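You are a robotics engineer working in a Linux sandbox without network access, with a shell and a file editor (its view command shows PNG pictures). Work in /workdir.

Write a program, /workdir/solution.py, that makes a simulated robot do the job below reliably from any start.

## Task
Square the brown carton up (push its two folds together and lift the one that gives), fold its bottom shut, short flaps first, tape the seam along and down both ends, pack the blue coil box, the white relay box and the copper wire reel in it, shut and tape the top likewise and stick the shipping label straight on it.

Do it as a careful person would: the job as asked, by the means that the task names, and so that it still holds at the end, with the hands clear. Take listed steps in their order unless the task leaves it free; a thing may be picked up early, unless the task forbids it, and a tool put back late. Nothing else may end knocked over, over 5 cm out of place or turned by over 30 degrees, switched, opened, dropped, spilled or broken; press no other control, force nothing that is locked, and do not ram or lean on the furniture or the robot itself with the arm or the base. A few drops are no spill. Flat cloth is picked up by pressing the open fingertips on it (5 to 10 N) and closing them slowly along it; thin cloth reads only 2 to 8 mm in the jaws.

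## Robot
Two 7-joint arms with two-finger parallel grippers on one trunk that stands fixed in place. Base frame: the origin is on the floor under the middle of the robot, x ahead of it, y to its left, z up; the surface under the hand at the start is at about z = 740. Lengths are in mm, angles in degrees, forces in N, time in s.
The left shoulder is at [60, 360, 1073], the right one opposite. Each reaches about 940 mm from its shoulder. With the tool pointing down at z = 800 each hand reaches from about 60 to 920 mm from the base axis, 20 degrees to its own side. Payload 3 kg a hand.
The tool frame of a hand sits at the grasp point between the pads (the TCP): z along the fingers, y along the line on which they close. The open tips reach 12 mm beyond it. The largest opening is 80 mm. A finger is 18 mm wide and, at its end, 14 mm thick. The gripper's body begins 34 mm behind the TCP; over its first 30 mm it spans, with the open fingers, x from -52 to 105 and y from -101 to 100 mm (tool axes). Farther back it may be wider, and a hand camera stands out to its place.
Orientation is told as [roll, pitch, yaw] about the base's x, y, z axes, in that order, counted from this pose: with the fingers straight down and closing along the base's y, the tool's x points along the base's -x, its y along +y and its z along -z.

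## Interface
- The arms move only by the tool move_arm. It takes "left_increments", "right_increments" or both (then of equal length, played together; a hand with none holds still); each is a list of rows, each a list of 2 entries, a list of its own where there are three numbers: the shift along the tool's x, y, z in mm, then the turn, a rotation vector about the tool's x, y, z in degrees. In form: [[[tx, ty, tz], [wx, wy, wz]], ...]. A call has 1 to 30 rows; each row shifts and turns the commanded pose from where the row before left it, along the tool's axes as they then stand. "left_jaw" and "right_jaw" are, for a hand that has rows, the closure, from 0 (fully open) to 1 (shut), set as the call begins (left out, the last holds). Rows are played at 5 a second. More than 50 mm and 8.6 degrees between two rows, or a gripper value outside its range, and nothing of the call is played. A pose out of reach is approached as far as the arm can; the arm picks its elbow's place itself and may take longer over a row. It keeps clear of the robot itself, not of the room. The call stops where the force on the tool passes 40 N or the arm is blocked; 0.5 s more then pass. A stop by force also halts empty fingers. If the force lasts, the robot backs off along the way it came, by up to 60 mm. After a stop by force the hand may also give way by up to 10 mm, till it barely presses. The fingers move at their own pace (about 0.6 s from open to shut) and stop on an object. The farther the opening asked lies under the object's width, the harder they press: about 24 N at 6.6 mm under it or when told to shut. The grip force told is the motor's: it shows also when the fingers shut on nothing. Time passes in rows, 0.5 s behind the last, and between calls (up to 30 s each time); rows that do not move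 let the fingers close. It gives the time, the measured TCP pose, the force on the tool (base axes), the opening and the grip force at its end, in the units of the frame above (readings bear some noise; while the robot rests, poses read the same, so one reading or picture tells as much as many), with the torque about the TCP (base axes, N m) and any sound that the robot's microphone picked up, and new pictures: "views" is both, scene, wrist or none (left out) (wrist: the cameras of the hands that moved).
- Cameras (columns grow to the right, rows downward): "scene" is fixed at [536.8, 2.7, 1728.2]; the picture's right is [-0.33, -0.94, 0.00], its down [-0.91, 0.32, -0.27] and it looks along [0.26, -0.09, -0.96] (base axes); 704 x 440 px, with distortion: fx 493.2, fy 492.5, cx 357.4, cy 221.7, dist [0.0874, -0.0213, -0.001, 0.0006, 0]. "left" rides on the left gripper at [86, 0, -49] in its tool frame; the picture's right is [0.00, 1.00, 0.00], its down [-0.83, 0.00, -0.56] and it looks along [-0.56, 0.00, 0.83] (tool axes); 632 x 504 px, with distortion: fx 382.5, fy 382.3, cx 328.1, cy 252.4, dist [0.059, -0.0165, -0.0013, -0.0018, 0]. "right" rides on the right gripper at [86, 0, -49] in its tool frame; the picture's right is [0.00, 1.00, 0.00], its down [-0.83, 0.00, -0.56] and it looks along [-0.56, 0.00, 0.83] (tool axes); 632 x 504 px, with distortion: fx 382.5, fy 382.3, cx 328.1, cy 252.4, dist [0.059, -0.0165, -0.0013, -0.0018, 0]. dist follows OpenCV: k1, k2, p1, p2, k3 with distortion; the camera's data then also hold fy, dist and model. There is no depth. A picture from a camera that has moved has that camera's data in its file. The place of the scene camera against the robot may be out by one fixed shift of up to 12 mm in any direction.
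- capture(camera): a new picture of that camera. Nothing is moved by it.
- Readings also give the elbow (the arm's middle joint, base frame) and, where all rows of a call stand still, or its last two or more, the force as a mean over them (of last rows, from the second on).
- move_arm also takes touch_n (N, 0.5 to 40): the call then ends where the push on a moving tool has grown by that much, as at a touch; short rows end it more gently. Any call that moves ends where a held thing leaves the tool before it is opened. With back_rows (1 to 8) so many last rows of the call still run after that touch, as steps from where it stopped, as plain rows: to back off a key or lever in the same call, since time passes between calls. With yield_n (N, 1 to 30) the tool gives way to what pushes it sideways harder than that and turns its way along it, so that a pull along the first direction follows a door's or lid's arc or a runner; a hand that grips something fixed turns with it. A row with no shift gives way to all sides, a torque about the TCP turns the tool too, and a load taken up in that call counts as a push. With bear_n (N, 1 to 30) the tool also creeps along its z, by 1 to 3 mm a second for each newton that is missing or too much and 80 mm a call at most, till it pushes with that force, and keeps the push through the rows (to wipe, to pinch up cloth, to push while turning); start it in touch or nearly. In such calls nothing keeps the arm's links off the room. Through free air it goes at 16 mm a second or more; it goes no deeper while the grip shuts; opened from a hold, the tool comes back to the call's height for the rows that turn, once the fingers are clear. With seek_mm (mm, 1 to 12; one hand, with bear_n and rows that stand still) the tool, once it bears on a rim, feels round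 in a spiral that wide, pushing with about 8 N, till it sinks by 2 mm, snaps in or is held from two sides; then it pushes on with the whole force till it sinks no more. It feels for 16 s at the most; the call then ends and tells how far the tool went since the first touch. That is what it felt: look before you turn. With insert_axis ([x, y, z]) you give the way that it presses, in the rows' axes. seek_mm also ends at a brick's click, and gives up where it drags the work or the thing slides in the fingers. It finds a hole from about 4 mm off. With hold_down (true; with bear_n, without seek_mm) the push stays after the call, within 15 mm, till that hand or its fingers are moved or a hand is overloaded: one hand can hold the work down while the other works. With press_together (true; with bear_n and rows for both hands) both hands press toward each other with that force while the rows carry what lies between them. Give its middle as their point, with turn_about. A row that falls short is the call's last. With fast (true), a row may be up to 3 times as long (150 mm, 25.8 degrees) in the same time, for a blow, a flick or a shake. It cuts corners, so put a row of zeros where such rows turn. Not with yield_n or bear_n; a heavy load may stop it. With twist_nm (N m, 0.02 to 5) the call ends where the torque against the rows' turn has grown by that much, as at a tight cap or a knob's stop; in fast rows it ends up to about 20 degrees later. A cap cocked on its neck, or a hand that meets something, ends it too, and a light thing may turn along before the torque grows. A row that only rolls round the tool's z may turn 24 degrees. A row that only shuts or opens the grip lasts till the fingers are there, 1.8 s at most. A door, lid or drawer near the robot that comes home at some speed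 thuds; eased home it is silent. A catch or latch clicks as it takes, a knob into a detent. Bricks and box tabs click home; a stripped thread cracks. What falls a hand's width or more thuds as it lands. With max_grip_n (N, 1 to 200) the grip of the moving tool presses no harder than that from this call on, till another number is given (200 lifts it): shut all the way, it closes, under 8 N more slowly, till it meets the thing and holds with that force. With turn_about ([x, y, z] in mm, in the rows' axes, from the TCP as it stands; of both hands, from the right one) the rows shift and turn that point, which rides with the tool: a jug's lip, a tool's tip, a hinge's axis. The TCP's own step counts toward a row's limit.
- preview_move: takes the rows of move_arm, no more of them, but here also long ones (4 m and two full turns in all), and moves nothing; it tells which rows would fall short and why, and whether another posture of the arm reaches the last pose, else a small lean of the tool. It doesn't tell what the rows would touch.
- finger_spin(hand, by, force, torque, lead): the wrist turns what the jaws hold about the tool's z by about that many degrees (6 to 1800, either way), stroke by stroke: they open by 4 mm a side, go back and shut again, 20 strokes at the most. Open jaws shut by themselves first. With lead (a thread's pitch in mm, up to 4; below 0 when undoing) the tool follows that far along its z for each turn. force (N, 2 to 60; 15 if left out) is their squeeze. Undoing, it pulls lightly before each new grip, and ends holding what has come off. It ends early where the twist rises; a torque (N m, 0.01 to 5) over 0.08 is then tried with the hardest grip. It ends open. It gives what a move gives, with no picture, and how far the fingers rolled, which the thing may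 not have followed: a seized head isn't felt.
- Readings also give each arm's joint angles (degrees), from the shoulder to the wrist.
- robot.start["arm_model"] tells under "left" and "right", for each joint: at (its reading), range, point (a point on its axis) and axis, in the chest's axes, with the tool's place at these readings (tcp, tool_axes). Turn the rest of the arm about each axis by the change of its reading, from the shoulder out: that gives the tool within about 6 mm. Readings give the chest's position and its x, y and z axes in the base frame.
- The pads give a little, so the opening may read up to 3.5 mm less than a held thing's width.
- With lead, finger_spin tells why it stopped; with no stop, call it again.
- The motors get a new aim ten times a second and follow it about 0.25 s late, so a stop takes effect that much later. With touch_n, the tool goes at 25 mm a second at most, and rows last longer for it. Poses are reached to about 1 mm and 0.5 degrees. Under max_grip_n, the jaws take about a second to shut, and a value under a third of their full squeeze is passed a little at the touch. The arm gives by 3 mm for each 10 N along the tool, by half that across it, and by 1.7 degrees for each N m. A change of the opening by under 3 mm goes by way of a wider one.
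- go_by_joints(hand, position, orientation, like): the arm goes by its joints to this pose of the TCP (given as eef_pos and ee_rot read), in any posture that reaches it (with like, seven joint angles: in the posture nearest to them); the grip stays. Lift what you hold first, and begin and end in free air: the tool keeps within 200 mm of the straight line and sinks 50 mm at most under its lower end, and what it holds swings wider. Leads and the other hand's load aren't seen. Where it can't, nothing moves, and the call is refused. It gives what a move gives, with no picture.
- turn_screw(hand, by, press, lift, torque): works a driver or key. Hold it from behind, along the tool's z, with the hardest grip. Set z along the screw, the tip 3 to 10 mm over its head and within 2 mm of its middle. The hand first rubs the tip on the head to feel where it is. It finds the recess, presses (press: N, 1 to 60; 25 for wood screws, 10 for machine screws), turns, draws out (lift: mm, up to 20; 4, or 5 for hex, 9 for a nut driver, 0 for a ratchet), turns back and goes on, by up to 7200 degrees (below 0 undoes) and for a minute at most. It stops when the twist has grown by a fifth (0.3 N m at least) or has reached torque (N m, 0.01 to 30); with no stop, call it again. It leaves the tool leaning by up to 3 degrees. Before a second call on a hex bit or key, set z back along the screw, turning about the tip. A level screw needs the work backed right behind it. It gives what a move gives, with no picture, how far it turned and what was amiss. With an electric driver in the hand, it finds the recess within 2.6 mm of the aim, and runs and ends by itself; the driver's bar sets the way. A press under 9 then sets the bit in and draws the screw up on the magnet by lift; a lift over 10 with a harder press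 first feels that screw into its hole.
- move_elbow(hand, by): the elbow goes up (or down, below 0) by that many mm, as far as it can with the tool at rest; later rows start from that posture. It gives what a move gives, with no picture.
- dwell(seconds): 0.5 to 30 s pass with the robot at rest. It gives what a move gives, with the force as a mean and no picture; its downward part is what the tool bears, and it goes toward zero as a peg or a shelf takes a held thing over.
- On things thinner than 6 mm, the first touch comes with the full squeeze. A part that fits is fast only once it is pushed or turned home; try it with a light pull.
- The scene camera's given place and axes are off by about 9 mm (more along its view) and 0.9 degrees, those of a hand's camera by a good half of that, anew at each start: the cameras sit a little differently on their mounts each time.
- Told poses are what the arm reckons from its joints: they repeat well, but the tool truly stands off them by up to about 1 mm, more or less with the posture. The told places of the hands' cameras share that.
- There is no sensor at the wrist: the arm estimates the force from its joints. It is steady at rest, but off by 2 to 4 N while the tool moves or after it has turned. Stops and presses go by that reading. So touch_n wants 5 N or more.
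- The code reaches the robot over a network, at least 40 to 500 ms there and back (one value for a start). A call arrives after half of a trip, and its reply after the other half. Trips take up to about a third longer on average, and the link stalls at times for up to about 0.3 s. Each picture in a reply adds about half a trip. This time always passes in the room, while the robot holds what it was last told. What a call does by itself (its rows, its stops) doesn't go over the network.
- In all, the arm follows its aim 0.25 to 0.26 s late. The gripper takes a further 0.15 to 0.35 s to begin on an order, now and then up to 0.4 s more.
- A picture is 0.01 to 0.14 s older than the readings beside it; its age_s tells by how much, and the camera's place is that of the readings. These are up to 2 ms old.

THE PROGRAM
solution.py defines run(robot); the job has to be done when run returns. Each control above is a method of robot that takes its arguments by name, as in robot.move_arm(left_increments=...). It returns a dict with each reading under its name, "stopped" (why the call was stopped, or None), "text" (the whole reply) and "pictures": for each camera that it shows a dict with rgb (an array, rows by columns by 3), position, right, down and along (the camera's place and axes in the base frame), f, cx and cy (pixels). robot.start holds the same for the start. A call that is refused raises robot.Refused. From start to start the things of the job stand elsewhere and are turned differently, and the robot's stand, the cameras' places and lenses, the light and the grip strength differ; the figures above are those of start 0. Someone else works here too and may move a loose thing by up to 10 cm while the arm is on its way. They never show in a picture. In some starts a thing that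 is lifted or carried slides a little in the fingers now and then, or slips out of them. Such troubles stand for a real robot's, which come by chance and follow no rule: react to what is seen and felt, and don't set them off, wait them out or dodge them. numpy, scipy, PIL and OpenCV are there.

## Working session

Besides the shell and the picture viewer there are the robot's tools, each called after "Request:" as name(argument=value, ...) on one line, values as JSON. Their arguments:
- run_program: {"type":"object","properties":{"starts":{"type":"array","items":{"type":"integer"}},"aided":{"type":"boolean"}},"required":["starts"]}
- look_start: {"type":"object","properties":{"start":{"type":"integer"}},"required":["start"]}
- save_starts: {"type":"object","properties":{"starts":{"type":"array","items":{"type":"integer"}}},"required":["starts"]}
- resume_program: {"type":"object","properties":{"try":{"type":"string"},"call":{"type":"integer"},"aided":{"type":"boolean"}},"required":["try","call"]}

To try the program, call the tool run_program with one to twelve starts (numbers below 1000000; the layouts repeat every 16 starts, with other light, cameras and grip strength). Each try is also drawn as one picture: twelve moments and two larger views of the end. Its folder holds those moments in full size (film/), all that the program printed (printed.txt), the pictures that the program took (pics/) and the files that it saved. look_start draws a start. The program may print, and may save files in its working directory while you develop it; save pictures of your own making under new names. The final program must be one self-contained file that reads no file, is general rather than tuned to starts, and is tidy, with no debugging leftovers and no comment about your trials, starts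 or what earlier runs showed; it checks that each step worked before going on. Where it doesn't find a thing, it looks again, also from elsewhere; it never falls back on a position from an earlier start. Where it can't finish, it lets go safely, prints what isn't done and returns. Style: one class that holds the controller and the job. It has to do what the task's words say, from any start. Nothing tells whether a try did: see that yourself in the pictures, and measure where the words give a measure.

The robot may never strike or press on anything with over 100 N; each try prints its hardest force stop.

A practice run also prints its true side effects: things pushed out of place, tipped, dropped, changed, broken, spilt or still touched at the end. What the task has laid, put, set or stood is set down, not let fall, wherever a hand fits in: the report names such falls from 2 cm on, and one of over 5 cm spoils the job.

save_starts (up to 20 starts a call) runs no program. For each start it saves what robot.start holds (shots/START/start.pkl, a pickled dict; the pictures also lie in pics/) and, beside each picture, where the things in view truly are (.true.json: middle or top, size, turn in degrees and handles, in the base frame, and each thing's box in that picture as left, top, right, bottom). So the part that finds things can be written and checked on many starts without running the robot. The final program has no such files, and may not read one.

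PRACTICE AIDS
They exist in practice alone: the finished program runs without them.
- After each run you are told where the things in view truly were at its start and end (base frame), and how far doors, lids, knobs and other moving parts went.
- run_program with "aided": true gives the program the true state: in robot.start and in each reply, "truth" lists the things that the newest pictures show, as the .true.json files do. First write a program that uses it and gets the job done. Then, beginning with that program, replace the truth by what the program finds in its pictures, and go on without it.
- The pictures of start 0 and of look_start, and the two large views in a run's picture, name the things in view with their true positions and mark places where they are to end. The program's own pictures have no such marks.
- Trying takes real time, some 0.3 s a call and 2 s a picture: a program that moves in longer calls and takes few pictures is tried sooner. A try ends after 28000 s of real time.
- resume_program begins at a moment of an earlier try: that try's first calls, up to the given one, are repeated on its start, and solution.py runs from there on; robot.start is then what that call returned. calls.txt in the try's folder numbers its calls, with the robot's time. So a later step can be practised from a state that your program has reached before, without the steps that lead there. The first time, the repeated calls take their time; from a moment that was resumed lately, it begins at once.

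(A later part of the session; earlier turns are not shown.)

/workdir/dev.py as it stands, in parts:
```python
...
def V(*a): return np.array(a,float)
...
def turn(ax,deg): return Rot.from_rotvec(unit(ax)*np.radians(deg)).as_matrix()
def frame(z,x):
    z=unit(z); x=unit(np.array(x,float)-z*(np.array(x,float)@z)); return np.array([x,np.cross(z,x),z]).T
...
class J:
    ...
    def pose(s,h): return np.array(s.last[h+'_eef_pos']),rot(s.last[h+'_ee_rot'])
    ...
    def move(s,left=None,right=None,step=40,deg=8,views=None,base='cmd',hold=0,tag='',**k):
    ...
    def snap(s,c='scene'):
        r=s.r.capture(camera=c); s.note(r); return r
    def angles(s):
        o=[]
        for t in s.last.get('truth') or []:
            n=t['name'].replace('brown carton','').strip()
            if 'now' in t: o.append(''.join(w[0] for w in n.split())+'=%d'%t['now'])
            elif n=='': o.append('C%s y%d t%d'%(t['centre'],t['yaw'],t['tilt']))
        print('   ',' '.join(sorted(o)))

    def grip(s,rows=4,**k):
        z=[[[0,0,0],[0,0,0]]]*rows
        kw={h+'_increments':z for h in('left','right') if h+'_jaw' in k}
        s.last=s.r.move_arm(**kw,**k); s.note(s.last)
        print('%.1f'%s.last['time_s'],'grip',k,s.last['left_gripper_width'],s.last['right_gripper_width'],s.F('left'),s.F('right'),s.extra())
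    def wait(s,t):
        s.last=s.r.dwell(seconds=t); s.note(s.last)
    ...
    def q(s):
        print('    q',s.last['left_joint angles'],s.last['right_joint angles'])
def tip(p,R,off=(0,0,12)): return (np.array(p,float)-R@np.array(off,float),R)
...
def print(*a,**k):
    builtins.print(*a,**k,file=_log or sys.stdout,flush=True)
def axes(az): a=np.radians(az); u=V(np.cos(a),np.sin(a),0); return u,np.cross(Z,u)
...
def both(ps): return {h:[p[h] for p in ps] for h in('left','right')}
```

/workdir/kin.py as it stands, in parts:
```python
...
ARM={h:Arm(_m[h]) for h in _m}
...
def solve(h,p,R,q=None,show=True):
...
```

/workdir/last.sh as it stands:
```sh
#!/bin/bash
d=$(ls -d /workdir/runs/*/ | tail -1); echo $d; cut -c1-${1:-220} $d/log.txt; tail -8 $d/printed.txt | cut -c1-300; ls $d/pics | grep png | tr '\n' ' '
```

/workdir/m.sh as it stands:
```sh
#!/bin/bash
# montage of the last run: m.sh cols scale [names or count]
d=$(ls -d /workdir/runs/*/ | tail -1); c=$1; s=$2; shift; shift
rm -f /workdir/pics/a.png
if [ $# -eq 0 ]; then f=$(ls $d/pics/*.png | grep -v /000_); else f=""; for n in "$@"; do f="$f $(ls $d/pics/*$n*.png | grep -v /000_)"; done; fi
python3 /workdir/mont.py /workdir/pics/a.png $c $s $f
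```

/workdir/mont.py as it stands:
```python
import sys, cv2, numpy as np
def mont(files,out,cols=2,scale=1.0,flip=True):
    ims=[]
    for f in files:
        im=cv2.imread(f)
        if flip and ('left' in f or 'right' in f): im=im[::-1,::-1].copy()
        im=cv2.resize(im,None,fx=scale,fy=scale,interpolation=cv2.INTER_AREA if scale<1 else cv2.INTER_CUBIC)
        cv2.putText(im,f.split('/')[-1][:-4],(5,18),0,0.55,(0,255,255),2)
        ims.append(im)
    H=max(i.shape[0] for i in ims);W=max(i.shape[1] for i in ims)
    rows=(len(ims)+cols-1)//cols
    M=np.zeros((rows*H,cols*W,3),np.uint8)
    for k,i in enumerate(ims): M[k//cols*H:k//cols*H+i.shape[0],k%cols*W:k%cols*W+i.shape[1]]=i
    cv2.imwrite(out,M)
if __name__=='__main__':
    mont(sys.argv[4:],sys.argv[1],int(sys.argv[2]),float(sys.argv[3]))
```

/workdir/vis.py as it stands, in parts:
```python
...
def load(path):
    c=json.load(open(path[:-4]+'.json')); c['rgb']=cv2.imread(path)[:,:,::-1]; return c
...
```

View /workdir/pics/a.png

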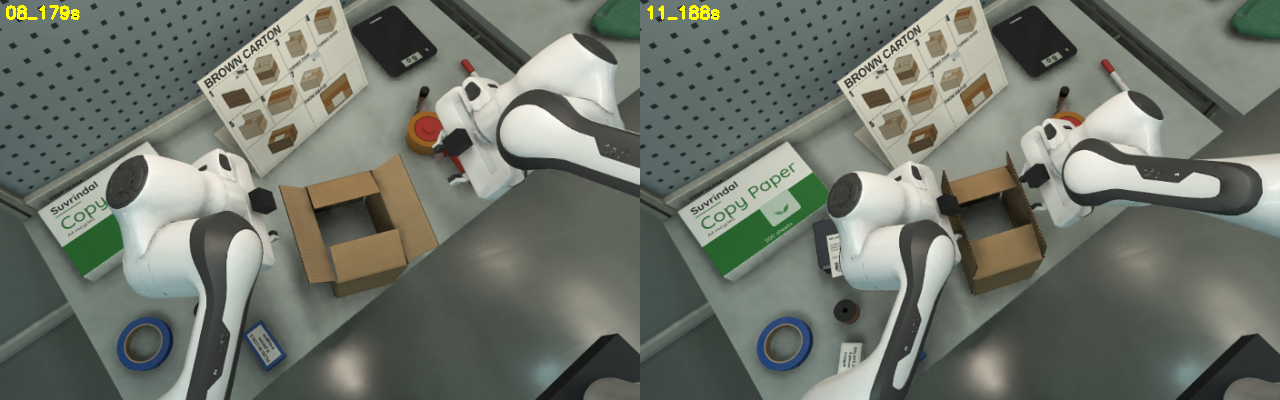

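```bash
cd /workdir; cat >> dev.py <<'E'
def flap_pose(H,e,a,r,t,gap=0):
    a=np.radians(a); t=np.radians(t); d=Z*np.cos(a)-e*np.sin(a); n=e*np.cos(a)+Z*np.sin(a)
    R=frame(-Z*np.cos(t)-e*np.sin(t),e)
    return tip(H+d*r+n*(3.5+gap),R,(9 if n@R[:,0]<0 else -9,0,12))
def centre(j):
    T={t['name']:t for t in j.last.get('truth') or []} or j.truth
    c=T['brown carton']; s,w=axes(c['yaw']); C=V(*c['centre'][:2],0)
    th=np.radians(j.truth['brown carton left wall']['now'])
    return C+w*76.75+s*75/np.tan(th),c['yaw']
E
cat > solution.py <<'E'
import sys; sys.path.insert(0,'/workdir')
from dev import *
from dev import print
def run(robot):
    j=J(robot); j.snap(); j.angles()
    for t in j.truth.values():
        if 'carton' in t['name']: print({k:v for k,v in t.items() if k in('name','centre','pivot','axis','now')})
    C,az=centre(j); print(C,az)
    s,w=axes(az); H=C+Z*917
    Rh=frame(-Z,w)
    j.move(left=[tip(H+w*40+Z*140,Rh),tip(H+w*40+Z*50,Rh)],left_jaw=0); j.angles()
    j.move(left=tip(H+w*40-Z*3,Rh),step=12); j.angles()
    def Rr(a,r,t,gap=0): return flap_pose(H-w*75+s*60,-w,a,r,t,gap)
    j.move(right=[Rr(0,150,30,80),Rr(0,100,35,75),Rr(-46,68,35,15)]); j.angles()
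    j.move(right=[Rr(a,np.interp(a,[-46,0],[66,58]),35) for a in range(-45,46,15)],step=15); j.angles(); j.snap()
    j.move(right=[Rr(a,55,35) for a in (55,65,75,85,92)],step=10); j.angles(); j.q()
    Rw=frame(-Z,-s); g=44
    def L(a,gap=0,up=0):
        r=np.radians(a)
        if a<0: p=H+w*(75-76*np.sin(r)+3.5)+Z*(76*np.cos(r)-18)
        else: p=H+w*(75-58*np.sin(r)+3.5*np.cos(r))+Z*(58*np.cos(r)+3.5*np.sin(r))
        return tip(p+w*(gap-g/2)-s*65+Z*up,Rw)
    j.move(left=[tip(H+w*40+Z*110,Rh),L(-46,12,80)],left_jaw=0); j.angles()
    j.move(left=L(-46,12),left_jaw=1-g/80); j.angles()
    j.move(left=[L(a) for a in range(-45,46,15)],step=15); j.angles()
    j.move(left=[L(a) for a in (55,65,75,85,92)],step=10,hold=2); j.angles(); j.q()
    j.snap()
E
```

```text
(no output)
```

Request:
resume_program(try="023_start9", call=89, aided=true)

```text
start 9: the program ran to its end; ended at 201 s after 12 calls; force stops 0; side effects: sp carton front bottom is still touched; picture: runs/024_start9/film.png
truly, at the start (base frame, mm): brown carton middle [694.0, -136.0, 742.0], turned -81.0 degrees; blue coil box middle [724.0, 60.0, 758.0], turned -120.0 degrees; brown carton inside top [650.0, -143.0, 818.0], turned -81.0 degrees; white relay box middle [668.0, 259.0, 757.0], turned 141.0 degrees; copper wire reel middle [762.0, 212.0, 760.0], turned -32.0 degrees; shipping label middle [864.0, 142.0, 815.0], turned -114.0 degrees; brown carton left bottom flap middle [604.0, -115.0, 748.0], turned to 0.0 degrees (shut 90.0, open 0.0); brown carton front bottom flap middle [606.0, -150.0, 742.0], turned to 0.0 degrees (shut 90.0, open 0.0); brown carton back bottom flap middle [629.0, -298.0, 751.0], turned to 0.0 degrees (shut 90.0, open 0.0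); brown carton left wall middle [688.0, -101.0, 748.0], turned to 2.0 degrees (shut 90.0, open 0.0); masking tape middle [790.0, 355.0, 752.0], turned -90.0 degrees; brown carton back wall middle [717.0, -284.0, 751.0], turned to 178.0 degrees (shut 90.0, open 0.0); label feeder middle [894.0, 129.0, 777.0], turned -114.0 degrees; brown carton left top flap middle [772.0, -88.0, 748.0], turned to 0.0 degrees (shut 90.0, open 0.0); brown carton front top flap middle [781.0, -122.0, 742.0], turned to 0.0 degrees (shut 90.0, open 0.0); brown carton back top flap middle [805.0, -270.0, 751.0], turned to 0.0 degrees (shut 90.0, open 0.0)
truly, at the end (base frame, mm): brown carton middle [669.0, -207.0, 866.0], turned -15.0 degrees; blue coil box middle [621.0, 150.0, 758.0], turned 0.0 degrees; brown carton inside top [689.0, -133.0, 911.0], turned -15.0 degrees; white relay box middle [668.0, 259.0, 757.0], turned 141.0 degrees; copper wire reel middle [762.0, 212.0, 760.0], turned -32.0 degrees; shipping label middle [864.0, 142.0, 815.0], turned -114.0 degrees; brown carton right bottom flap middle [764.0, -151.0, 914.0], turned to 89.4 degrees (shut 90.0, open 0.0); brown carton front bottom flap middle [679.0, -170.0, 919.0], turned to 87.0 degrees (shut 90.0, open 0.0); brown carton left bottom flap middle [621.0, -116.0, 913.0], turned to 89.6 degrees (shut 90.0, open 0.0); brown carton right wall middle [800.0, -163.0, 866.0], turned to 87.4 degrees (shut 90.0, open 0.0); brown carton left wall middle [584.0, -104.0, 866.0], turned to 87.4 degrees (shut 90.0, open 0.0); brown carton back bottom flap middle [723.0, -34.0, 944.0], turned to -45.7 degrees (shut 90.0, open 0.0); brown carton back wall middle [715.0, -60.0, 866.0], turned to 92.6 degrees (shut 90.0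, open 0.0); brown carton right top flap middle [800.0, -163.0, 782.0], turned to 0.1 degrees (shut 90.0, open 0.0); brown carton left top flap middle [584.0, -104.0, 782.0], turned to -0.0 degrees (shut 90.0, open 0.0); brown carton back top flap middle [715.0, -61.0, 778.0], turned to 1.5 degrees (shut 90.0, open 0.0)
truly, parts that move: brown carton left bottom flap turns from 90 (shut) to 0 (open) degrees: 0 at the start, 0 to 128.7 on the way, 89.6 at the end; brown carton front bottom flap turns from 90 (shut) to 0 (open) degrees: 0 at the start, -46.2 to 87 on the way, 87 at the end; brown carton back bottom flap turns from 90 (shut) to 0 (open) degrees: 0 at the start, -63.7 to 0 on the way, -45.7 at the end; brown carton left wall turns from 90 (shut) to 0 (open) degrees: 2 at the start, 2 to 90.3 on the way, 87.4 at the end; brown carton back wall turns from 90 (shut) to 0 (open) degrees: 178 at the start, 89.7 to 178 on the way, 92.6 at the end; brown carton left top flap turns from 90 (shut) to 0 (open) degrees: 0 at the start, 0 to 0 on the way, -0 at the end; brown carton front top flap turns from 90 (shut) to 0 (open) degrees: 0 at the start, -0.3 to 0.9 on the way, 0.9 at the end; brown carton back top flap turns from 90 (shut) to 0 (open) degrees: 0 at the start, 0 to 1.9 on the way, 1.5 at the end
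```

```bash
cd /workdir; ./last.sh; ./m.sh 3 0.8
```

```text
/workdir/runs/024_start9/
    C[652.0, -220.0, 866.0] y-20 t90 bbf=-45 btf=1 bw=92 fbf=-46 ftf=0 lbf=67 ltf=0 lw=87 rbf=64 rw=87
{'name': 'brown carton', 'centre': [652.0, -220.0, 866.0]}
{'name': 'brown carton inside'}
{'name': 'brown carton left bottom flap', 'centre': [609.0, -123.0, 928.0], 'axis': [0.38, 0.92, 0.0], 'pivot': [577.0, -110.0, 913.0], 'now': 67.8}
{'name': 'brown carton front bottom flap', 'centre': [643.0, -245.0, 944.0], 'axis': [-0.94, 0.35, 0.0], 'pivot': [652.0, -220.0, 917.0], 'now': -46.0}
{'name': 'brown carton back bottom flap', 'centre': [721.0, -52.0, 944.0], 'axis': [0.94, -0.35, 0.0], 'pivot': [711.0, -78.0, 917.0], 'now': -45.7}
{'name': 'brown carton right bottom flap', 'centre': [755.0, -174.0, 930.0], 'axis': [-0.38, -0.92, 0.0], 'pivot': [787.0, -187.0, 913.0], 'now': 64.6}
{'name': 'brown carton left wall', 'centre': [577.0, -110.0, 866.0], 'axis': [0.0, 0.0, 1.0], 'pivot': [607.0, -41.0, 866.0], 'now': 87.6}
{'name': 'brown carton back wall', 'centre': [711.0, -78.0, 866.0], 'axis': [0.0, 0.0, 1.0], 'pivot': [814.0, -117.0, 866.0], 'now': 92.4}
{'name': 'brown carton right wall', 'centre': [787.0, -187.0, 866.0], 'axis': [0.0, 0.0, 1.0], 'pivot': [756.0, -256.0, 866.0], 'now': 87.6}
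{'name': 'brown carton left top flap', 'centre': [577.0, -110.0, 782.0], 'axis': [-0.38, -0.92, 0.0], 'pivot': [577.0, -110.0, 820.0], 'now': -0.0}
{'name': 'brown carton front top flap', 'centre': [652.0, -220.0, 778.0], 'axis': [0.94, -0.35, 0.0], 'pivot': [652.0, -220.0, 816.0], 'now': 0.1}
{'name': 'brown carton back top flap', 'centre': [711.0, -78.0, 778.0], 'axis': [-0.94, 0.35, 0.0], 'pivot': [711.0, -78.0, 816.0], 'now': 1.3}
[ 681.2 -149.     0. ] -20.0
179.3  l at [ 683.4 -114.7 1066.6] err [-11.5  -3.3  87.6] 15.2 F [-2.9 -1.9 -1.2] w 79.9  {'left hand out of reach, approached as far as the arm can': 'row 11 (row 11: the arm is stretched; short by 6.0 mm and 8.0 degre
    C[652.0, -220.0, 866.0] y-20 t90 bbf=-45 btf=1 bw=92 fbf=-46 ftf=0 lbf=67 ltf=0 lw=87 rbf=64 rw=87
182.4  l at [ 694.  -111.9  926.9] err [-0.9 -0.5  0.9] 0.4 F [-2.7 -0.9  0.8] w 79.9  
    C[655.0, -220.0, 867.0] y-21 t90 bbf=-45 btf=1 bw=92 fbf=-46 ftf=0 lbf=90 ltf=0 lw=87 rbf=89 rw=87
184.9  r at [ 685.9 -310.8  955.3] err [-0.   0.6 -0.3] 0.2 F [3.4 3.5 3.6] w 56.2  
    C[655.0, -220.0, 866.0] y-21 t90 bbf=-45 btf=1 bw=92 fbf=-46 ftf=0 lbf=90 ltf=0 lw=87 rbf=89 rw=87
188.3  r at [ 720.2 -216.2  966.8] err [-0.   0.9  1.6] 0.3 F [1.3 0.1 7.5] w 56.2  
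    C[661.0, -216.0, 866.0] y-19 t90 bbf=-45 btf=1 bw=92 fbf=38 ftf=0 lbf=90 ltf=0 lw=87 rbf=90 rw=87
190.3  r at [ 731.1 -186.3  936.7] err [0.2 1.4 3.1] 0.3 F [ 3.4  1.  11.9] w 56.2  
    C[669.0, -206.0, 866.0] y-15 t90 bbf=-45 btf=1 bw=92 fbf=85 ftf=0 lbf=90 lw=87 rbf=89 rtf=0 rw=87
    q [13.1, 69.8, 57.0, 47.6, -52.9, 81.4, -57.7] [-13.2, 30.9, 26.5, 105.9, 33.3, 33.2, -88.3]
192.3  l at [ 692.2 -110.2 1029.1] err [ 29.9 -99.2 -14.7] 89.7 F [-2.8 -0.9  0.3] w 79.9  {'left hand out of reach, approached as far as the arm can': 'row 3 (row 3: the arm is stretched; short by 10.0 mm and 0.0 degree
    C[669.0, -207.0, 866.0] y-15 t90 bbf=-45 btf=1 bw=92 fbf=86 ftf=0 lbf=89 lw=87 rbf=89 rtf=0 rw=87
195.4  l at [661.9 -11.1 964. ] err [-0.4 -0.1  0.2] 0.2 F [ 2.2 -0.1  1. ] w 44.0  
    C[669.0, -207.0, 866.0] y-15 t90 bbf=-63 btf=1 bw=92 fbf=86 ftf=0 lbf=89 lw=87 rbf=89 rtf=0 rw=87
199.7  l at [ 626.1 -110.4  976.1] err [1.  2.7 3.6] 0.4 F [ 1.1 -0.6 -2.3] w 44.0  {'left hand out of reach, approached as far as the arm can': 'row 13 (row 13: the arm would meet the other arm; short by 5.0 mm and 0.0 
    C[669.0, -207.0, 866.0] y-15 t90 bbf=-45 bw=92 fbf=87 ftf=0 lbf=89 ltf=0 lw=87 rbf=89 rtf=0 rw=87
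200.5  l at [ 626.3 -110.2  976.3] err [ 7.9 21.3 45.8] 0.4 F [ 0.9 -0.5 -2.7] w 44.0  {'left hand out of reach, approached as far as the arm can': 'row 1 (row 1: the arm would meet the other arm; short by 7.0 mm and 0.0
    C[669.0, -207.0, 866.0] y-15 t90 bbf=-45 bw=92 fbf=87 ftf=0 lbf=89 ltf=0 lw=87 rbf=89 rtf=0 rw=87
    q [-3.1, 75.6, 87.2, 70.4, -75.2, 92.0, 47.0] [-13.1, 30.9, 26.5, 106.0, 33.3, 33.0, -88.2]
125_scene.png 131_scene.png 138_scene.png 
```

```bash
cd /workdir; tail -14 runs/024_start9/calls.txt; cat >> dev.py <<'E'
def pad(P,R,n=Z,g=0):
    "pose whose fingertip block touches the plane (normal n) at P"
    l=R.T@n; hy=g/2+14
    sup=np.array([-np.clip(l[0]*8,-1,1)*9,-np.clip(l[1]*8,-1,1)*hy,12])
    corner=np.array([-np.sign(l[0])*9,-np.sign(l[1])*hy,12])
    p=np.array(P,float)-R@sup
    return p-n*((p+R@corner-P)@n),R
E
cat > solution.py <<'E'
import sys; sys.path.insert(0,'/workdir')
from dev import *
from dev import print
def run(robot):
    j=J(robot); j.snap(); j.angles()
    C,az=centre(j); print(C,az)
    s,w=axes(az); H=C+Z*917
    p,R=j.pose('right'); P=p+R@V(9,0,12)*1; print('tip',(P-H)@s,(P-H)@w,P[2])
    P=H+s*70-w*30+Z*-1.5
    def Rr(k,t): 
        z=-Z*np.cos(np.radians(t))+w*np.sin(np.radians(t)); return frame(z,turn(Z,90*k)@-w)
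    j.move(right=[pad(P,Rr(0,35),Z,50)],step=10,right_jaw=1); j.angles()
    j.move(right=[pad(P,Rr(k,35-10*k)) for k in(0,.25,.5,.75,1)],step=10); j.angles(); j.snap(); j.q()
    C,az=centre(j); print(C,az); s,w=axes(az); H=C+Z*917
    Rw=frame(-Z+s*.27,-s); g=44
    def L(a,gap=0,up=0):
        r=np.radians(a)
        if a<0: p=H+w*(75-76*np.sin(r)+3.5)+Z*(76*np.cos(r)-18)
        else: p=H+w*(75-58*np.sin(r)+3.5*np.cos(r))+Z*(58*np.cos(r)+3.5*np.sin(r))
        return tip(p+w*(gap-g/2)-s*65+Z*up,Rw,(9,0,12))
    j.move(left=[L(-46,15,80)],left_jaw=1-g/80); j.angles()
    j.move(left=L(-46,15)); j.angles()
    j.move(left=[L(a) for a in range(-45,46,15)],step=15); j.angles()
    j.move(left=[L(a) for a in (55,65,75,85,92,96)],step=10,hold=2); j.angles(); j.q()
    j.snap()
    p,R=j.pose('right'); j.move(right=[(p+Z*50-w*30,R),(p+Z*100-w*200,R)]); j.angles(); j.snap(); j.snap('left')
E
```

```text
88 173.2 s move_arm
89 175.9 s move_arm
90 176.0 s capture
91 179.3 s move_arm
92 182.4 s move_arm
93 184.9 s move_arm
94 188.3 s move_arm
95 188.4 s capture
96 190.3 s move_arm
97 192.3 s move_arm
98 195.4 s move_arm
99 199.7 s move_arm
100 200.5 s move_arm
101 200.7 s capture
```

Request:
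resume_program(try="024_start9", call=97, aided=true)

```text
start 9: the program ran to its end; ended at 208 s after 12 calls; force stops 0; side effects: sp carton back bottom is still touched; picture: runs/025_start9/film.png
truly, at the start (base frame, mm): brown carton middle [694.0, -136.0, 742.0], turned -81.0 degrees; blue coil box middle [724.0, 60.0, 758.0], turned -120.0 degrees; brown carton inside top [650.0, -143.0, 818.0], turned -81.0 degrees; white relay box middle [668.0, 259.0, 757.0], turned 141.0 degrees; copper wire reel middle [762.0, 212.0, 760.0], turned -32.0 degrees; shipping label middle [864.0, 142.0, 815.0], turned -114.0 degrees; brown carton left bottom flap middle [604.0, -115.0, 748.0], turned to 0.0 degrees (shut 90.0, open 0.0); brown carton front bottom flap middle [606.0, -150.0, 742.0], turned to 0.0 degrees (shut 90.0, open 0.0); brown carton back bottom flap middle [629.0, -298.0, 751.0], turned to 0.0 degrees (shut 90.0, open 0.0); brown carton left wall middle [688.0, -101.0, 748.0], turned to 2.0 degrees (shut 90.0, open 0.0); masking tape middle [790.0, 355.0, 752.0], turned -90.0 degrees; brown carton back wall middle [717.0, -284.0, 751.0], turned to 178.0 degrees (shut 90.0, open 0.0); label feeder middle [894.0, 129.0, 777.0], turned -114.0 degrees; brown carton left top flap middle [772.0, -88.0, 748.0], turned to 0.0 degrees (shut 90.0, open 0.0); brown carton front top flap middle [781.0, -122.0, 742.0], turned to 0.0 degrees (shut 90.0, open 0.0); brown carton back top flap middle [805.0, -270.0, 751.0], turned to 0.0 degrees (shut 90.0, open 0.0)
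truly, at the end (base frame, mm): brown carton middle [724.0, -232.0, 866.0], turned -3.0 degrees; blue coil box middle [621.0, 150.0, 758.0], turned 0.0 degrees; brown carton inside top [728.0, -155.0, 911.0], turned -3.0 degrees; white relay box middle [668.0, 259.0, 757.0], turned 141.0 degrees; copper wire reel middle [762.0, 212.0, 760.0], turned -32.0 degrees; shipping label middle [864.0, 142.0, 815.0], turned -114.0 degrees; brown carton back bottom flap middle [736.0, -59.0, 951.0], turned to -31.2 degrees (shut 90.0, open 0.0); brown carton left bottom flap middle [656.0, -152.0, 915.0], turned to 87.9 degrees (shut 90.0, open 0.0); brown carton back wall middle [735.0, -79.0, 867.0], turned to 91.2 degrees (shut 90.0, open 0.0); brown carton front bottom flap middle [726.0, -202.0, 941.0], turned to 51.4 degrees (shut 90.0, open 0.0); brown carton left wall middle [618.0, -149.0, 867.0], turned to 88.8 degrees (shut 90.0, open 0.0); brown carton right bottom flap middle [803.0, -158.0, 916.0], turned to 86.2 degrees (shut 90.0, open 0.0); brown carton back top flap middle [735.0, -79.0, 778.0], turned to 1.3 degrees (shut 90.0, open 0.0); brown carton right wall middle [841.0, -161.0, 867.0], turned to 88.8 degrees (shut 90.0, open 0.0); brown carton left top flap middle [618.0, -149.0, 782.0], turned to -0.0 degrees (shut 90.0, open 0.0); brown carton front top flap middle [724.0, -230.0, 778.0], turned to 1.6 degrees (shut 90.0, open 0.0)
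truly, parts that move: brown carton left bottom flap turns from 90 (shut) to 0 (open) degrees: 0 at the start, 0 to 90.5 on the way, 87.9 at the end; brown carton front bottom flap turns from 90 (shut) to 0 (open) degrees: 0 at the start, -46 to 90.3 on the way, 51.4 at the end; brown carton back bottom flap turns from 90 (shut) to 0 (open) degrees: 0 at the start, -45.7 to 0 on the way, -31.2 at the end; brown carton left wall turns from 90 (shut) to 0 (open) degrees: 2 at the start, 2 to 90.4 on the way, 88.8 at the end; brown carton back wall turns from 90 (shut) to 0 (open) degrees: 178 at the start, 89.6 to 178 on the way, 91.2 at the end; brown carton left top flap turns from 90 (shut) to 0 (open) degrees: 0 at the start, 0 to 0 on the way, -0 at the end; brown carton front top flap turns from 90 (shut) to 0 (open) degrees: 0 at the start, -2 to 1.6 on the way, 1.6 at the end; brown carton back top flap turns from 90 (shut) to 0 (open) degrees: 0 at the start, 0 to 4.4 on the way, 1.3 at the end
```

```bash
cd /workdir; ./last.sh; ./m.sh 3 0.8
```

```text
/workdir/runs/025_start9/
    C[669.0, -207.0, 866.0] y-15 t90 bbf=-45 btf=1 bw=92 fbf=86 ftf=0 lbf=89 lw=87 rbf=89 rtf=0 rw=87
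[ 692.2 -133.7    0. ] -15.0
tip 51.5052239026204 -41.352573331931225 921.4072159358868
194.2  r at [ 751.9 -180.7  933.8] err [-0.2 -0.3  3.3] 0.5 F [ 0.   1.5 16.9] w 0.0  
    C[699.0, -208.0, 866.0] y-13 t90 bbf=-45 btf=1 bw=90 fbf=90 ftf=-1 lbf=90 lw=89 rbf=90 rtf=0 rw=89
197.7  r at [ 758.4 -183.4  934.4] err [ 4.4 -9.9  2.1] 4.1 F [17.  -8.   9.7] w 0.0  
    C[727.0, -227.0, 866.0] y-5 t90 bbf=-45 btf=1 bw=89 fbf=90 ftf=1 lbf=90 ltf=0 lw=90 rbf=90 rtf=0 rw=90
    q [25.2, 68.8, 53.6, 23.1, -48.9, 94.9, -65.2] [-21.7, 41.5, 38.4, 93.8, 1.3, 42.8, -155.9]
[ 733.2 -150.5    0. ] -5.0
201.4  l at [ 683.7  -18.8 1046. ] err [-1.3  0.8  0.3] 0.5 F [ 1.  -0.2 -1.4] w 44.0  
    C[724.0, -219.0, 866.0] y-4 t90 bbf=-45 btf=4 bw=90 fbf=90 ftf=-2 lbf=90 lw=89 rbf=90 rtf=0 rw=89
202.4  l at [683.9 -19.9 965.6] err [-1.1 -0.3 -0.1] 0.4 F [ 0.1 -0.7 -2.1] w 44.0  
    C[724.0, -219.0, 866.0] y-4 t90 bbf=-45 btf=4 bw=90 fbf=90 ftf=-2 lbf=90 lw=89 rbf=90 rtf=0 rw=89
204.2  l at [681.  -56.5 980.7] err [ 5.8 74.4  6.3] 0.4 F [ 1.2  1.3 -1. ] w 44.4  {'left hand out of reach, approached as far as the arm can': 'row 5 (row 5: the arm would meet the other arm; short by 4.0 mm and 0.0 de
    C[724.0, -220.0, 866.0] y-4 t90 bbf=-20 btf=3 bw=90 fbf=90 ftf=-1 lbf=90 lw=89 rbf=90 rtf=0 rw=89
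205.0  l at [681.  -57.6 980.9] err [ 7.5 92.7 52.6] 0.4 F [ 0.5  2.2 -0.4] w 44.4  {'left hand out of reach, approached as far as the arm can': 'row 1 (row 1: the arm would meet the other arm; short by 8.0 mm and 0.0 de
    C[724.0, -220.0, 866.0] y-4 t90 bbf=-20 btf=3 bw=90 fbf=90 ftf=-1 lbf=90 lw=89 rbf=90 rtf=0 rw=89
    q [4.1, 41.4, 40.8, 85.2, -41.7, 53.8, 52.3] [-20.4, 39.9, 37.8, 96.2, -1.0, 39.5, -156.1]
207.3  r at [ 735.8 -374.6 1032.2] err [-1.  -0.7 -2.2] 0.3 F [3.4 4.5 1.9] w 0.0  
    C[724.0, -232.0, 866.0] y-3 t90 bbf=-31 btf=1 bw=91 fbf=51 ftf=1 lbf=87 ltf=0 lw=88 rbf=86 rtf=0 rw=88
137_scene.png 140_scene.png 145_scene.png 147_scene.png 148_left.png 
```

```bash
cd /workdir
cat > t.py <<'E'
from dev import *
from kin import *
import pickle
print(ARM['right'].rng)
def gun(P,az,g):
    u,w=axes(az); g=np.radians(g); f=u*np.cos(g)-Z*np.sin(g); n=u*np.sin(g)+Z*np.cos(g)
    return P-178*f+36*n,frame(w,-f)
for C in (V(675,-110,0),):
  for az in(-20,-32,-45):
    for top in(920.5,852):
        print('az',az,top); u,w=axes(az); q=None
        for s,h,g in[(140,-55,88),(125,12,80),(0,12,55),(-125,12,42),(-125,-55,42),(-125,-55,70)]:
            q,e,d=solve('right',*gun(C+u*s+Z*(top+h),az,g),q)
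E
python3 t.py; python3 - <<'E'
import json,numpy as np
for s in range(16):
    t=json.load(open(f'/workdir/shots/{s}/pics/000_scene.true.json'))
    T={x['name']:x for x in t}
    f=lambda n:'%s %4d %4d y%4d'%(n[:5],*T[n]['centre'][:2],T[n]['yaw']) if n in T else n[:5]+' -'+' '*13
    print(s,' | '.join(f(n) for n in('brown carton','label feeder','shipping label','red tape gun','blue coil box','white relay box','copper wire reel','masking tape')))
E
```

```text
[[-164.  164.]
 [ -99.   99.]
 [-164.  164.]
 [   6.  174.]
 [-164.  164.]
 [ -33.  179.]
 [-209.  119.]]
az -20 920.5
r [ 835. -168. 1045.] q [-8. 44. 14. 82. 96. 66. 50.] err 0.0 0.0 elbow [ 336. -378. 1246.] wrist [ 698. -339. 1098.]
r [ 797. -154. 1114.] q [ -4.  31.  10.  92. 100.  67.  44.] err 0.0 0.0 elbow [ 293. -363. 1302.] wrist [ 659. -324. 1165.]
r [ 607.  -85. 1099.] q [ 11.   4.   2. 131. 115.  67.   5.] err 0.0 0.0 elbow [ 164. -336. 1382.] wrist [ 483. -261. 1167.]
r [ 456.  -30. 1078.] q [ 27. -12.   0. 153. 130.  62. -19.] err 0.1 0.0 elbow [  72. -353. 1399.] wrist [ 345. -210. 1155.]
r [ 456.  -30. 1011.] q [ 24.  -2.   2. 153. 132.  70. -27.] err 0.1 0.0 elbow [ 126. -327. 1391.] wrist [ 356. -214. 1094.]
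r [ 532.  -58. 1045.] q [ 17.   2.   2. 143. 123.  69.   9.] err 0.1 0.0 elbow [ 146. -331. 1387.] wrist [ 421. -238. 1122.]
az -20 852
r [ 835. -168.  976.] q [-9. 51. 15. 80. 95. 66. 45.] err 0.0 0.0 elbow [ 355. -384. 1212.] wrist [ 703. -340. 1036.]
r [ 797. -154. 1046.] q [ -6.  37.  12.  92. 100.  68.  38.] err 0.0 0.0 elbow [ 315. -369. 1277.] wrist [ 664. -326. 1104.]
r [ 607.  -85. 1030.] q [  9.  12.   4. 131. 117.  71.  -3.] err 0.0 0.0 elbow [ 205. -332. 1364.] wrist [ 493. -264. 1105.]
r [ 456.  -30. 1010.] q [ 24.  -1.   2. 153. 133.  70. -27.] err 0.1 0.0 elbow [ 127. -327. 1391.] wrist [ 356. -214. 1092.]
r [456. -30. 943.] q [ 18.  11.   7. 151. 133.  76. -36.] err 0.1 0.0 elbow [ 190. -308. 1368.] wrist [ 368. -218. 1029.]
r [532. -58. 977.] q [ 13.  12.   5. 142. 124.  73.   1.] err 0.1 0.0 elbow [ 200. -321. 1366.] wrist [ 432. -242. 1059.]
az -32 920.5
r [ 819. -200. 1045.] q [ -7.  35.  11.  94. 109.  61.  42.] err 0.0 0.0 elbow [ 308. -374. 1285.] wrist [ 657. -343. 1108.]
r [ 785. -179. 1114.] q [ -2.  24.   7. 102. 111.  59.  38.] err 0.0 0.0 elbow [ 262. -356. 1330.] wrist [ 620. -320. 1174.]
r [ 613.  -72. 1099.] q [ 17.   2.   2. 132. 131.  57.  -3.] err 0.1 0.0 elbow [ 151. -329. 1385.] wrist [ 464. -222. 1173.]
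r [ 477.   14. 1078.] q [ 33.  -8.   3. 146. 153.  52. -30.] err 0.0 0.0 elbow [  91. -334. 1397.] wrist [ 344. -148. 1162.]
r [ 477.   14. 1011.] q [ 31.   2.   5. 148. 154.  62. -35.] err 0.0 0.0 elbow [ 136. -307. 1386.] wrist [ 351. -152. 1097.]
r [ 546.  -29. 1045.] q [ 23.   2.   3. 141. 142.  59.   1.] err 0.1 0.0 elbow [ 145. -319. 1386.] wrist [ 409. -188. 1127.]
az -32 852
r [ 819. -200.  976.] q [ -9.  42.  13.  93. 109.  62.  36.] err 0.0 0.0 elbow [ 332. -383. 1253.] wrist [ 663. -347. 1045.]
r [ 785. -179. 1046.] q [ -4.  30.   9. 103. 113.  61.  31.] err 0.0 0.0 elbow [ 288. -362. 1307.] wrist [ 627. -324. 1112.]
r [ 613.  -72. 1030.] q [ 14.  10.   4. 133. 133.  62. -10.] err 0.1 0.0 elbow [ 192. -321. 1369.] wrist [ 472. -227. 1110.]
r [ 477.   14. 1010.] q [ 30.   2.   5. 148. 154.  62. -36.] err 0.0 0.0 elbow [ 137. -306. 1386.] wrist [ 352. -152. 1096.]
r [477.  14. 943.] q [ 22.  13.  12. 147. 154.  70. -42.] err 0.0 0.0 elbow [ 194. -287. 1362.] wrist [ 360. -157. 1030.]
r [546. -29. 977.] q [ 18.  12.   7. 141. 144.  67.  -5.] err 0.1 0.0 elbow [ 195. -306. 1365.] wrist [ 418. -193. 1062.]
az -45 920.5
r [ 795. -230. 1045.] q [ -5.  27.   8. 106. 125.  56.  33.] err 0.0 0.0 elbow [ 277. -366. 1317.] wrist [ 613. -341. 1117.]
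r [ 767. -202. 1114.] q [  2.  17.   4. 111. 126.  52.  29.] err 0.0 0.0 elbow [ 229. -349. 1352.] wrist [ 581. -309. 1183.]
r [ 624.  -59. 1099.] q [ 21.   3.   3. 131. 151.  47. -14.] err 0.1 0.1 elbow [ 149. -321. 1385.] wrist [ 456. -183. 1181.]
r [ 510.   55. 1078.] q [ 37.  -0.   5. 137. 164.  47. -45.] err 18.9 11.9 elbow [ 120. -305. 1389.] wrist [ 360.  -90. 1165.]
r [ 510.   55. 1011.] q [ 31.   8.  10. 139. 164.  57. -47.] err 26.2 12.0 elbow [ 158. -283. 1375.] wrist [ 362.  -93. 1098.]
r [ 567.   -2. 1045.] q [ 27.   5.   5. 136. 164.  52. -10.] err 0.0 0.0 elbow [ 155. -303. 1380.] wrist [ 411. -139. 1132.]
az -45 852
r [ 795. -230.  976.] q [ -8.  34.  11. 105. 126.  58.  26.] err 0.0 0.0 elbow [ 305. -378. 1288.] wrist [ 620. -347. 1054.]
r [ 767. -202. 1046.] q [ -1.  23.   6. 112. 129.  56.  22.] err 0.0 0.0 elbow [ 259. -354. 1332.] wrist [ 588. -315. 1121.]
r [ 624.  -59. 1030.] q [ 18.  10.   5. 132. 153.  55. -20.] err 0.1 0.1 elbow [ 188. -311. 1370.] wrist [ 461. -189. 1116.]
r [ 510.   55. 1010.] q [ 31.   8.  11. 139. 164.  57. -47.] err 26.3 12.0 elbow [ 159. -282. 1374.] wrist [ 362.  -93. 1096.]
r [510.  55. 943.] q [ 12.  20.  28. 139. 164.  66. -55.] err 25.1 9.5 elbow [ 225. -284. 1345.] wrist [ 370. -100. 1029.]
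r [567.  -2. 977.] q [ 19.  14.  12. 137. 164.  61. -15.] err 0.5 0.2 elbow [ 203. -292. 1359.] wrist [ 416. -144. 1064.]Traceback (most recent call last):
  File "<stdin>", line 4, in <module>
TypeError: string indices must be integers, not 'str'
```

```bash
cd /workdir; cat layouts.py | head -20; python3 - <<'E'
import json,glob,numpy as np
for s in range(16):
    T={}
    for f in sorted(glob.glob(f'/workdir/shots/{s}/pics/*.true.json')):
        t=json.load(open(f)); t=t['things'] if isinstance(t,dict) else t
        T.update({x['name']:x for x in t})
    f=lambda n:'%s %4d %4d y%4d'%(n[:5],*T[n]['centre'][:2],T[n]['yaw']) if n in T else n[:5]+' -'+' '*13
    print('%2d'%s,' | '.join(f(n) for n in('brown carton','label feeder','shipping label','red tape gun','blue coil box','white relay box','copper wire reel','masking tape')))
E
```

```text
import json,glob,numpy as np,cv2
T={}
for s in range(16):
    d={}
    for f in glob.glob(f'shots/{s}/pics/*.true.json'):
        for t in json.load(open(f))['things']: d[t['name']]=t
    T[s]=d
if __name__=='__main__':
    S=0.32; W,H=int(1300*S),int(620*S)
    M=np.full((H*4,W*4,3),255,np.uint8)
    for s,d in T.items():
        im=M[s//4*H:s//4*H+H,s%4*W:s%4*W+W]
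        def px(p): return (int((520-p[1])*S),int((1120-p[0])*S))
        def rect(c,sz,yaw,col,off=(0,0)):
            a=np.radians(yaw); e=np.array([np.cos(a),np.sin(a)]); f=np.array([-e[1],e[0]])
            P=[np.array(c[:2])+e*(off[0]+i*sz[0]/2)+f*(off[1]+k*sz[1]/2) for i,k in((1,1),(1,-1),(-1,-1),(-1,1))]
            cv2.polylines(im,[np.array([px(p) for p in P])],True,col,1)
        for y in range(-700,500,100): cv2.line(im,px((500,y)),px((1120,y)),(200,200,200) if y else (120,120,120))
        for x in range(600,1120,100): cv2.line(im,px((x,520)),px((x,-780)),(220,220,220))
        for n,t in d.items():
 0 brown  740 -120 y -90 | label -              | shipp  843  185 y -90 | red t  764 -491 y  10 | blue   613   32 y  -2 | white  879   40 y -95 | coppe  665  240 y-168 | maski -             
 1 brown  726 -207 y -89 | label  855  165 y-109 | shipp  823  175 y-109 | red t  767 -580 y  -8 | blue   679  -17 y 115 | white  628  133 y  42 | coppe  811   -6 y 145 | maski  790  355 y -90
 2 brown -              | label  881   25 y-101 | shipp  849   32 y-101 | red t  805 -617 y   6 | blue   677   31 y 150 | white  676  163 y -44 | coppe  776  140 y  91 | maski  790  255 y -90
 3 brown  740 -220 y -90 | label  876   85 y -90 | shipp  843   85 y -90 | red t -              | blue   718  -38 y -81 | white  611    3 y-130 | coppe  660  231 y  88 | maski  790  305 y -90
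 4 brown  740 -270 y -90 | label -              | shipp  843   35 y -90 | red t -              | blue   662   25 y 101 | white  737 -101 y 116 | coppe  640  178 y -68 | maski  790  255 y -90
 5 brown  799 -300 y -95 | label -              | shipp  854   15 y-101 | red t  762 -648 y  12 | blue   705  -53 y-149 | white  641  225 y  54 | coppe  701   53 y-165 | maski  790  255 y -90
 6 brown  735 -206 y -72 | label  812    8 y -92 | shipp  779    9 y -92 | red t -              | blue   752  138 y-167 | white  670  275 y -43 | coppe  630   69 y 102 | maski  790  305 y -90
 7 brown  755 -190 y -91 | label  876  135 y -90 | shipp  843  135 y -90 | red t -              | blue   750   56 y  56 | white  638   22 y  57 | coppe  737  239 y -55 | maski  790  355 y -90
 8 brown  708 -200 y -84 | label  877  150 y -83 | shipp  845  146 y -83 | red t -              | blue   688  -14 y  74 | white  717   99 y 113 | coppe  805   26 y  61 | maski  790  355 y -90
 9 brown  694 -136 y -81 | label  894  129 y-114 | shipp  864  142 y-114 | red t -              | blue   724   60 y-120 | white  668  259 y 141 | coppe  762  212 y -32 | maski  790  355 y -90
10 brown  712  -24 y -81 | label -              | shipp  869  104 y -75 | red t  764 -393 y  33 | blue   664  168 y -26 | white  626  300 y -56 | coppe  708  259 y -98 | maski  790  405 y -90
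11 brown  669  -51 y -77 | label  885  176 y -92 | shipp  852  178 y -92 | red t -              | blue   650  156 y  42 | white  591  306 y-117 | coppe  674  356 y  20 | maski  790  405 y -90
12 brown  740 -111 y -97 | label -              | shipp  893  112 y-105 | red t -              | blue   676  106 y-125 | white  779  104 y  92 | coppe  835  250 y-150 | maski -             
13 brown  699 -214 y -77 | label  809  110 y -72 | shipp  778  100 y -72 | red t -              | blue   918 -172 y  26 | white  679  150 y  85 | coppe  780  -46 y -55 | maski  840  305 y -90
14 brown  723 -142 y -83 | label -              | shipp  886  103 y -99 | red t -              | blue   715   79 y-171 | white  692  269 y -22 | coppe  904  272 y  87 | maski -             
15 brown  678 -210 y -87 | label  855   90 y -58 | shipp  827   72 y -58 | red t -              | blue   698   84 y-157 | white  665  -39 y  10 | coppe  669  199 y  94 | maski -             
```

```bash
cd /workdir
cat > solution.py <<'E'
import sys; sys.path.insert(0,'/workdir')
from dev import *
from dev import print
def run(robot):
    j=J(robot); j.snap(); j.angles()
    C0=V(650,-129,0); C=V(680,-120,0); AZ=-30
    def g(k,z):
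        u,w=axes(60*k); return (C0*(1-k)+C*k-u*76.7+Z*z,frame(-Z,w))
    j.move(right=[g(0,1060),g(0,975)],right_jaw=.3); j.grip(right_jaw=1); j.angles()
    j.move(right=[g(k,976) for k in(.2,.4,.6,.8,1)],step=15,deg=5); j.angles()
    j.grip(right_jaw=.5); j.move(right=g(1,1060)); j.snap(); j.angles()
    C,az=centre(j); print(C,az); s,w=axes(az); H=C+Z*917
    def lp(a,r,t,gap=0):
        a=np.radians(a); t=np.radians(t); o={}
        for h,g in(('left',1),('right',-1)):
            d=Z*np.cos(a)-g*w*np.sin(a); n=-g*w*np.cos(a)-Z*np.sin(a)
            o[h]=tip(H+g*w*75+d*r+n*gap,frame(-Z*np.cos(t)-g*w*np.sin(t),g*w),(9,0,12))
        return o
    j.move(**both([lp(0,110,20,12),lp(0,58,20,12)]),left_jaw=.3,right_jaw=.3); j.angles(); j.q()
    j.move(**both([lp(-a,58,np.interp(a,[0,60],[20,5])) for a in range(0,91,10)]),step=15,hold=2); j.angles()
    j.move(**both([lp(-60,65,5,5),lp(-30,75,5,10),lp(-30,130,15,10)]),step=20); j.snap(); j.angles()
    C,az=centre(j); print(C,az); s,w=axes(az); H=C+Z*913
    def S(a,r,tl,tr,gap=0): return dict(left=flap_pose(H-s*110,-s,a,r,tl,gap),right=flap_pose(H+s*110,s,a,r,tr,gap))
    j.move(**both([S(0,115,30,8,18),S(0,58,30,8,15)])); j.angles(); j.q()
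    r=lambda a: np.interp(a,[20,80],[58,40])
    j.move(**both([S(a,r(a),28,np.interp(a,[0,80],[8,18])) for a in range(0,131,10)]),step=12,hold=5); j.angles(); j.q()
    j.move(**both([S(100,40,28,18),S(70,40,28,18,8),S(70,40,28,10,70)]),step=15); j.angles()
    j.move(right=flap_pose(H+s*30-w*75,-w,0,110,30,90)); j.snap(); j.angles()
    C,az=centre(j); print(C,az); s,w=axes(az); H=C+Z*917
    Rh=frame(-Z-w*.15,w)
    j.move(left=[tip(H+w*40+Z*85,Rh),tip(H+w*40+Z*50,Rh)],left_jaw=0); j.angles()
    for k in range(2):
        j.move(left=tip(H+w*40-Z*34,Rh),step=12); j.angles(); j.wait(15)
        j.move(left=tip(H+w*40+Z*50,Rh),step=20); j.angles()
    j.snap()
E
```

```text
(no output)
```

Request:
resume_program(try="020_start9", call=70, aided=true)

```text
start 9: the program ran to its end; ended at 210 s after 24 calls; force stops 0; side effects: none; picture: runs/026_start9/film.png
truly, at the start (base frame, mm): brown carton middle [694.0, -136.0, 742.0], turned -81.0 degrees; blue coil box middle [724.0, 60.0, 758.0], turned -120.0 degrees; brown carton inside top [650.0, -143.0, 818.0], turned -81.0 degrees; white relay box middle [668.0, 259.0, 757.0], turned 141.0 degrees; copper wire reel middle [762.0, 212.0, 760.0], turned -32.0 degrees; shipping label middle [864.0, 142.0, 815.0], turned -114.0 degrees; brown carton left bottom flap middle [604.0, -115.0, 748.0], turned to 0.0 degrees (shut 90.0, open 0.0); brown carton front bottom flap middle [606.0, -150.0, 742.0], turned to 0.0 degrees (shut 90.0, open 0.0); brown carton back bottom flap middle [629.0, -298.0, 751.0], turned to 0.0 degrees (shut 90.0, open 0.0); brown carton left wall middle [688.0, -101.0, 748.0], turned to 2.0 degrees (shut 90.0, open 0.0); masking tape middle [790.0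, 355.0, 752.0], turned -90.0 degrees; brown carton back wall middle [717.0, -284.0, 751.0], turned to 178.0 degrees (shut 90.0, open 0.0); label feeder middle [894.0, 129.0, 777.0], turned -114.0 degrees; brown carton left top flap middle [772.0, -88.0, 748.0], turned to 0.0 degrees (shut 90.0, open 0.0); brown carton front top flap middle [781.0, -122.0, 742.0], turned to 0.0 degrees (shut 90.0, open 0.0); brown carton back top flap middle [805.0, -270.0, 751.0], turned to 0.0 degrees (shut 90.0, open 0.0)
truly, at the end (base frame, mm): brown carton middle [607.0, -169.0, 866.0], turned -24.0 degrees; blue coil box middle [621.0, 150.0, 758.0], turned 0.0 degrees; white relay box middle [668.0, 259.0, 757.0], turned 141.0 degrees; copper wire reel middle [762.0, 212.0, 760.0], turned -32.0 degrees; shipping label middle [864.0, 142.0, 815.0], turned -114.0 degrees; brown carton back bottom flap middle [694.0, -11.0, 944.0], turned to -44.6 degrees (shut 90.0, open 0.0); brown carton front bottom flap middle [596.0, -194.0, 944.0], turned to -45.3 degrees (shut 90.0, open 0.0); brown carton left bottom flap middle [543.0, -57.0, 951.0], turned to -0.5 degrees (shut 90.0, open 0.0); brown carton right bottom flap middle [748.0, -149.0, 951.0], turned to -1.4 degrees (shut 90.0, open 0.0); brown carton back wall middle [683.0, -36.0, 866.0], turned to 95.9 degrees (shut 90.0, open 0.0); brown carton left wall middle [543.0, -57.0, 866.0], turned to 84.1 degrees (shut 90.0, open 0.0); brown carton right wall middle [747.0, -148.0, 866.0], turned to 84.1 degrees (shut 90.0, open 0.0); brown carton back top flap middle [683.0, -37.0, 778.0], turned to 1.2 degrees (shut 90.0, open 0.0); brown carton left top flap middle [543.0, -57.0, 782.0], turned to -0.0 degrees (shut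 90.0, open 0.0); brown carton right top flap middle [747.0, -148.0, 782.0], turned to 0.1 degrees (shut 90.0, open 0.0); brown carton front top flap middle [607.0, -170.0, 778.0], turned to -0.5 degrees (shut 90.0, open 0.0)
truly, parts that move: brown carton left bottom flap turns from 90 (shut) to 0 (open) degrees: 0 at the start, -0.5 to 0 on the way, -0.5 at the end; brown carton front bottom flap turns from 90 (shut) to 0 (open) degrees: 0 at the start, -90.6 to 0.2 on the way, -45.3 at the end; brown carton back bottom flap turns from 90 (shut) to 0 (open) degrees: 0 at the start, -89.4 to 0 on the way, -44.6 at the end; brown carton left wall turns from 90 (shut) to 0 (open) degrees: 2 at the start, 2 to 89.6 on the way, 84.1 at the end; brown carton back wall turns from 90 (shut) to 0 (open) degrees: 178 at the start, 90.4 to 178 on the way, 95.9 at the end; brown carton left top flap turns from 90 (shut) to 0 (open) degrees: 0 at the start, 0 to 0 on the way, -0 at the end; brown carton front top flap turns from 90 (shut) to 0 (open) degrees: 0 at the start, -0.5 to 0.6 on the way, -0.5 at the end; brown carton back top flap turns from 90 (shut) to 0 (open) degrees: 0 at the start, 0 to 1.3 on the way, 1.2 at the end
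```

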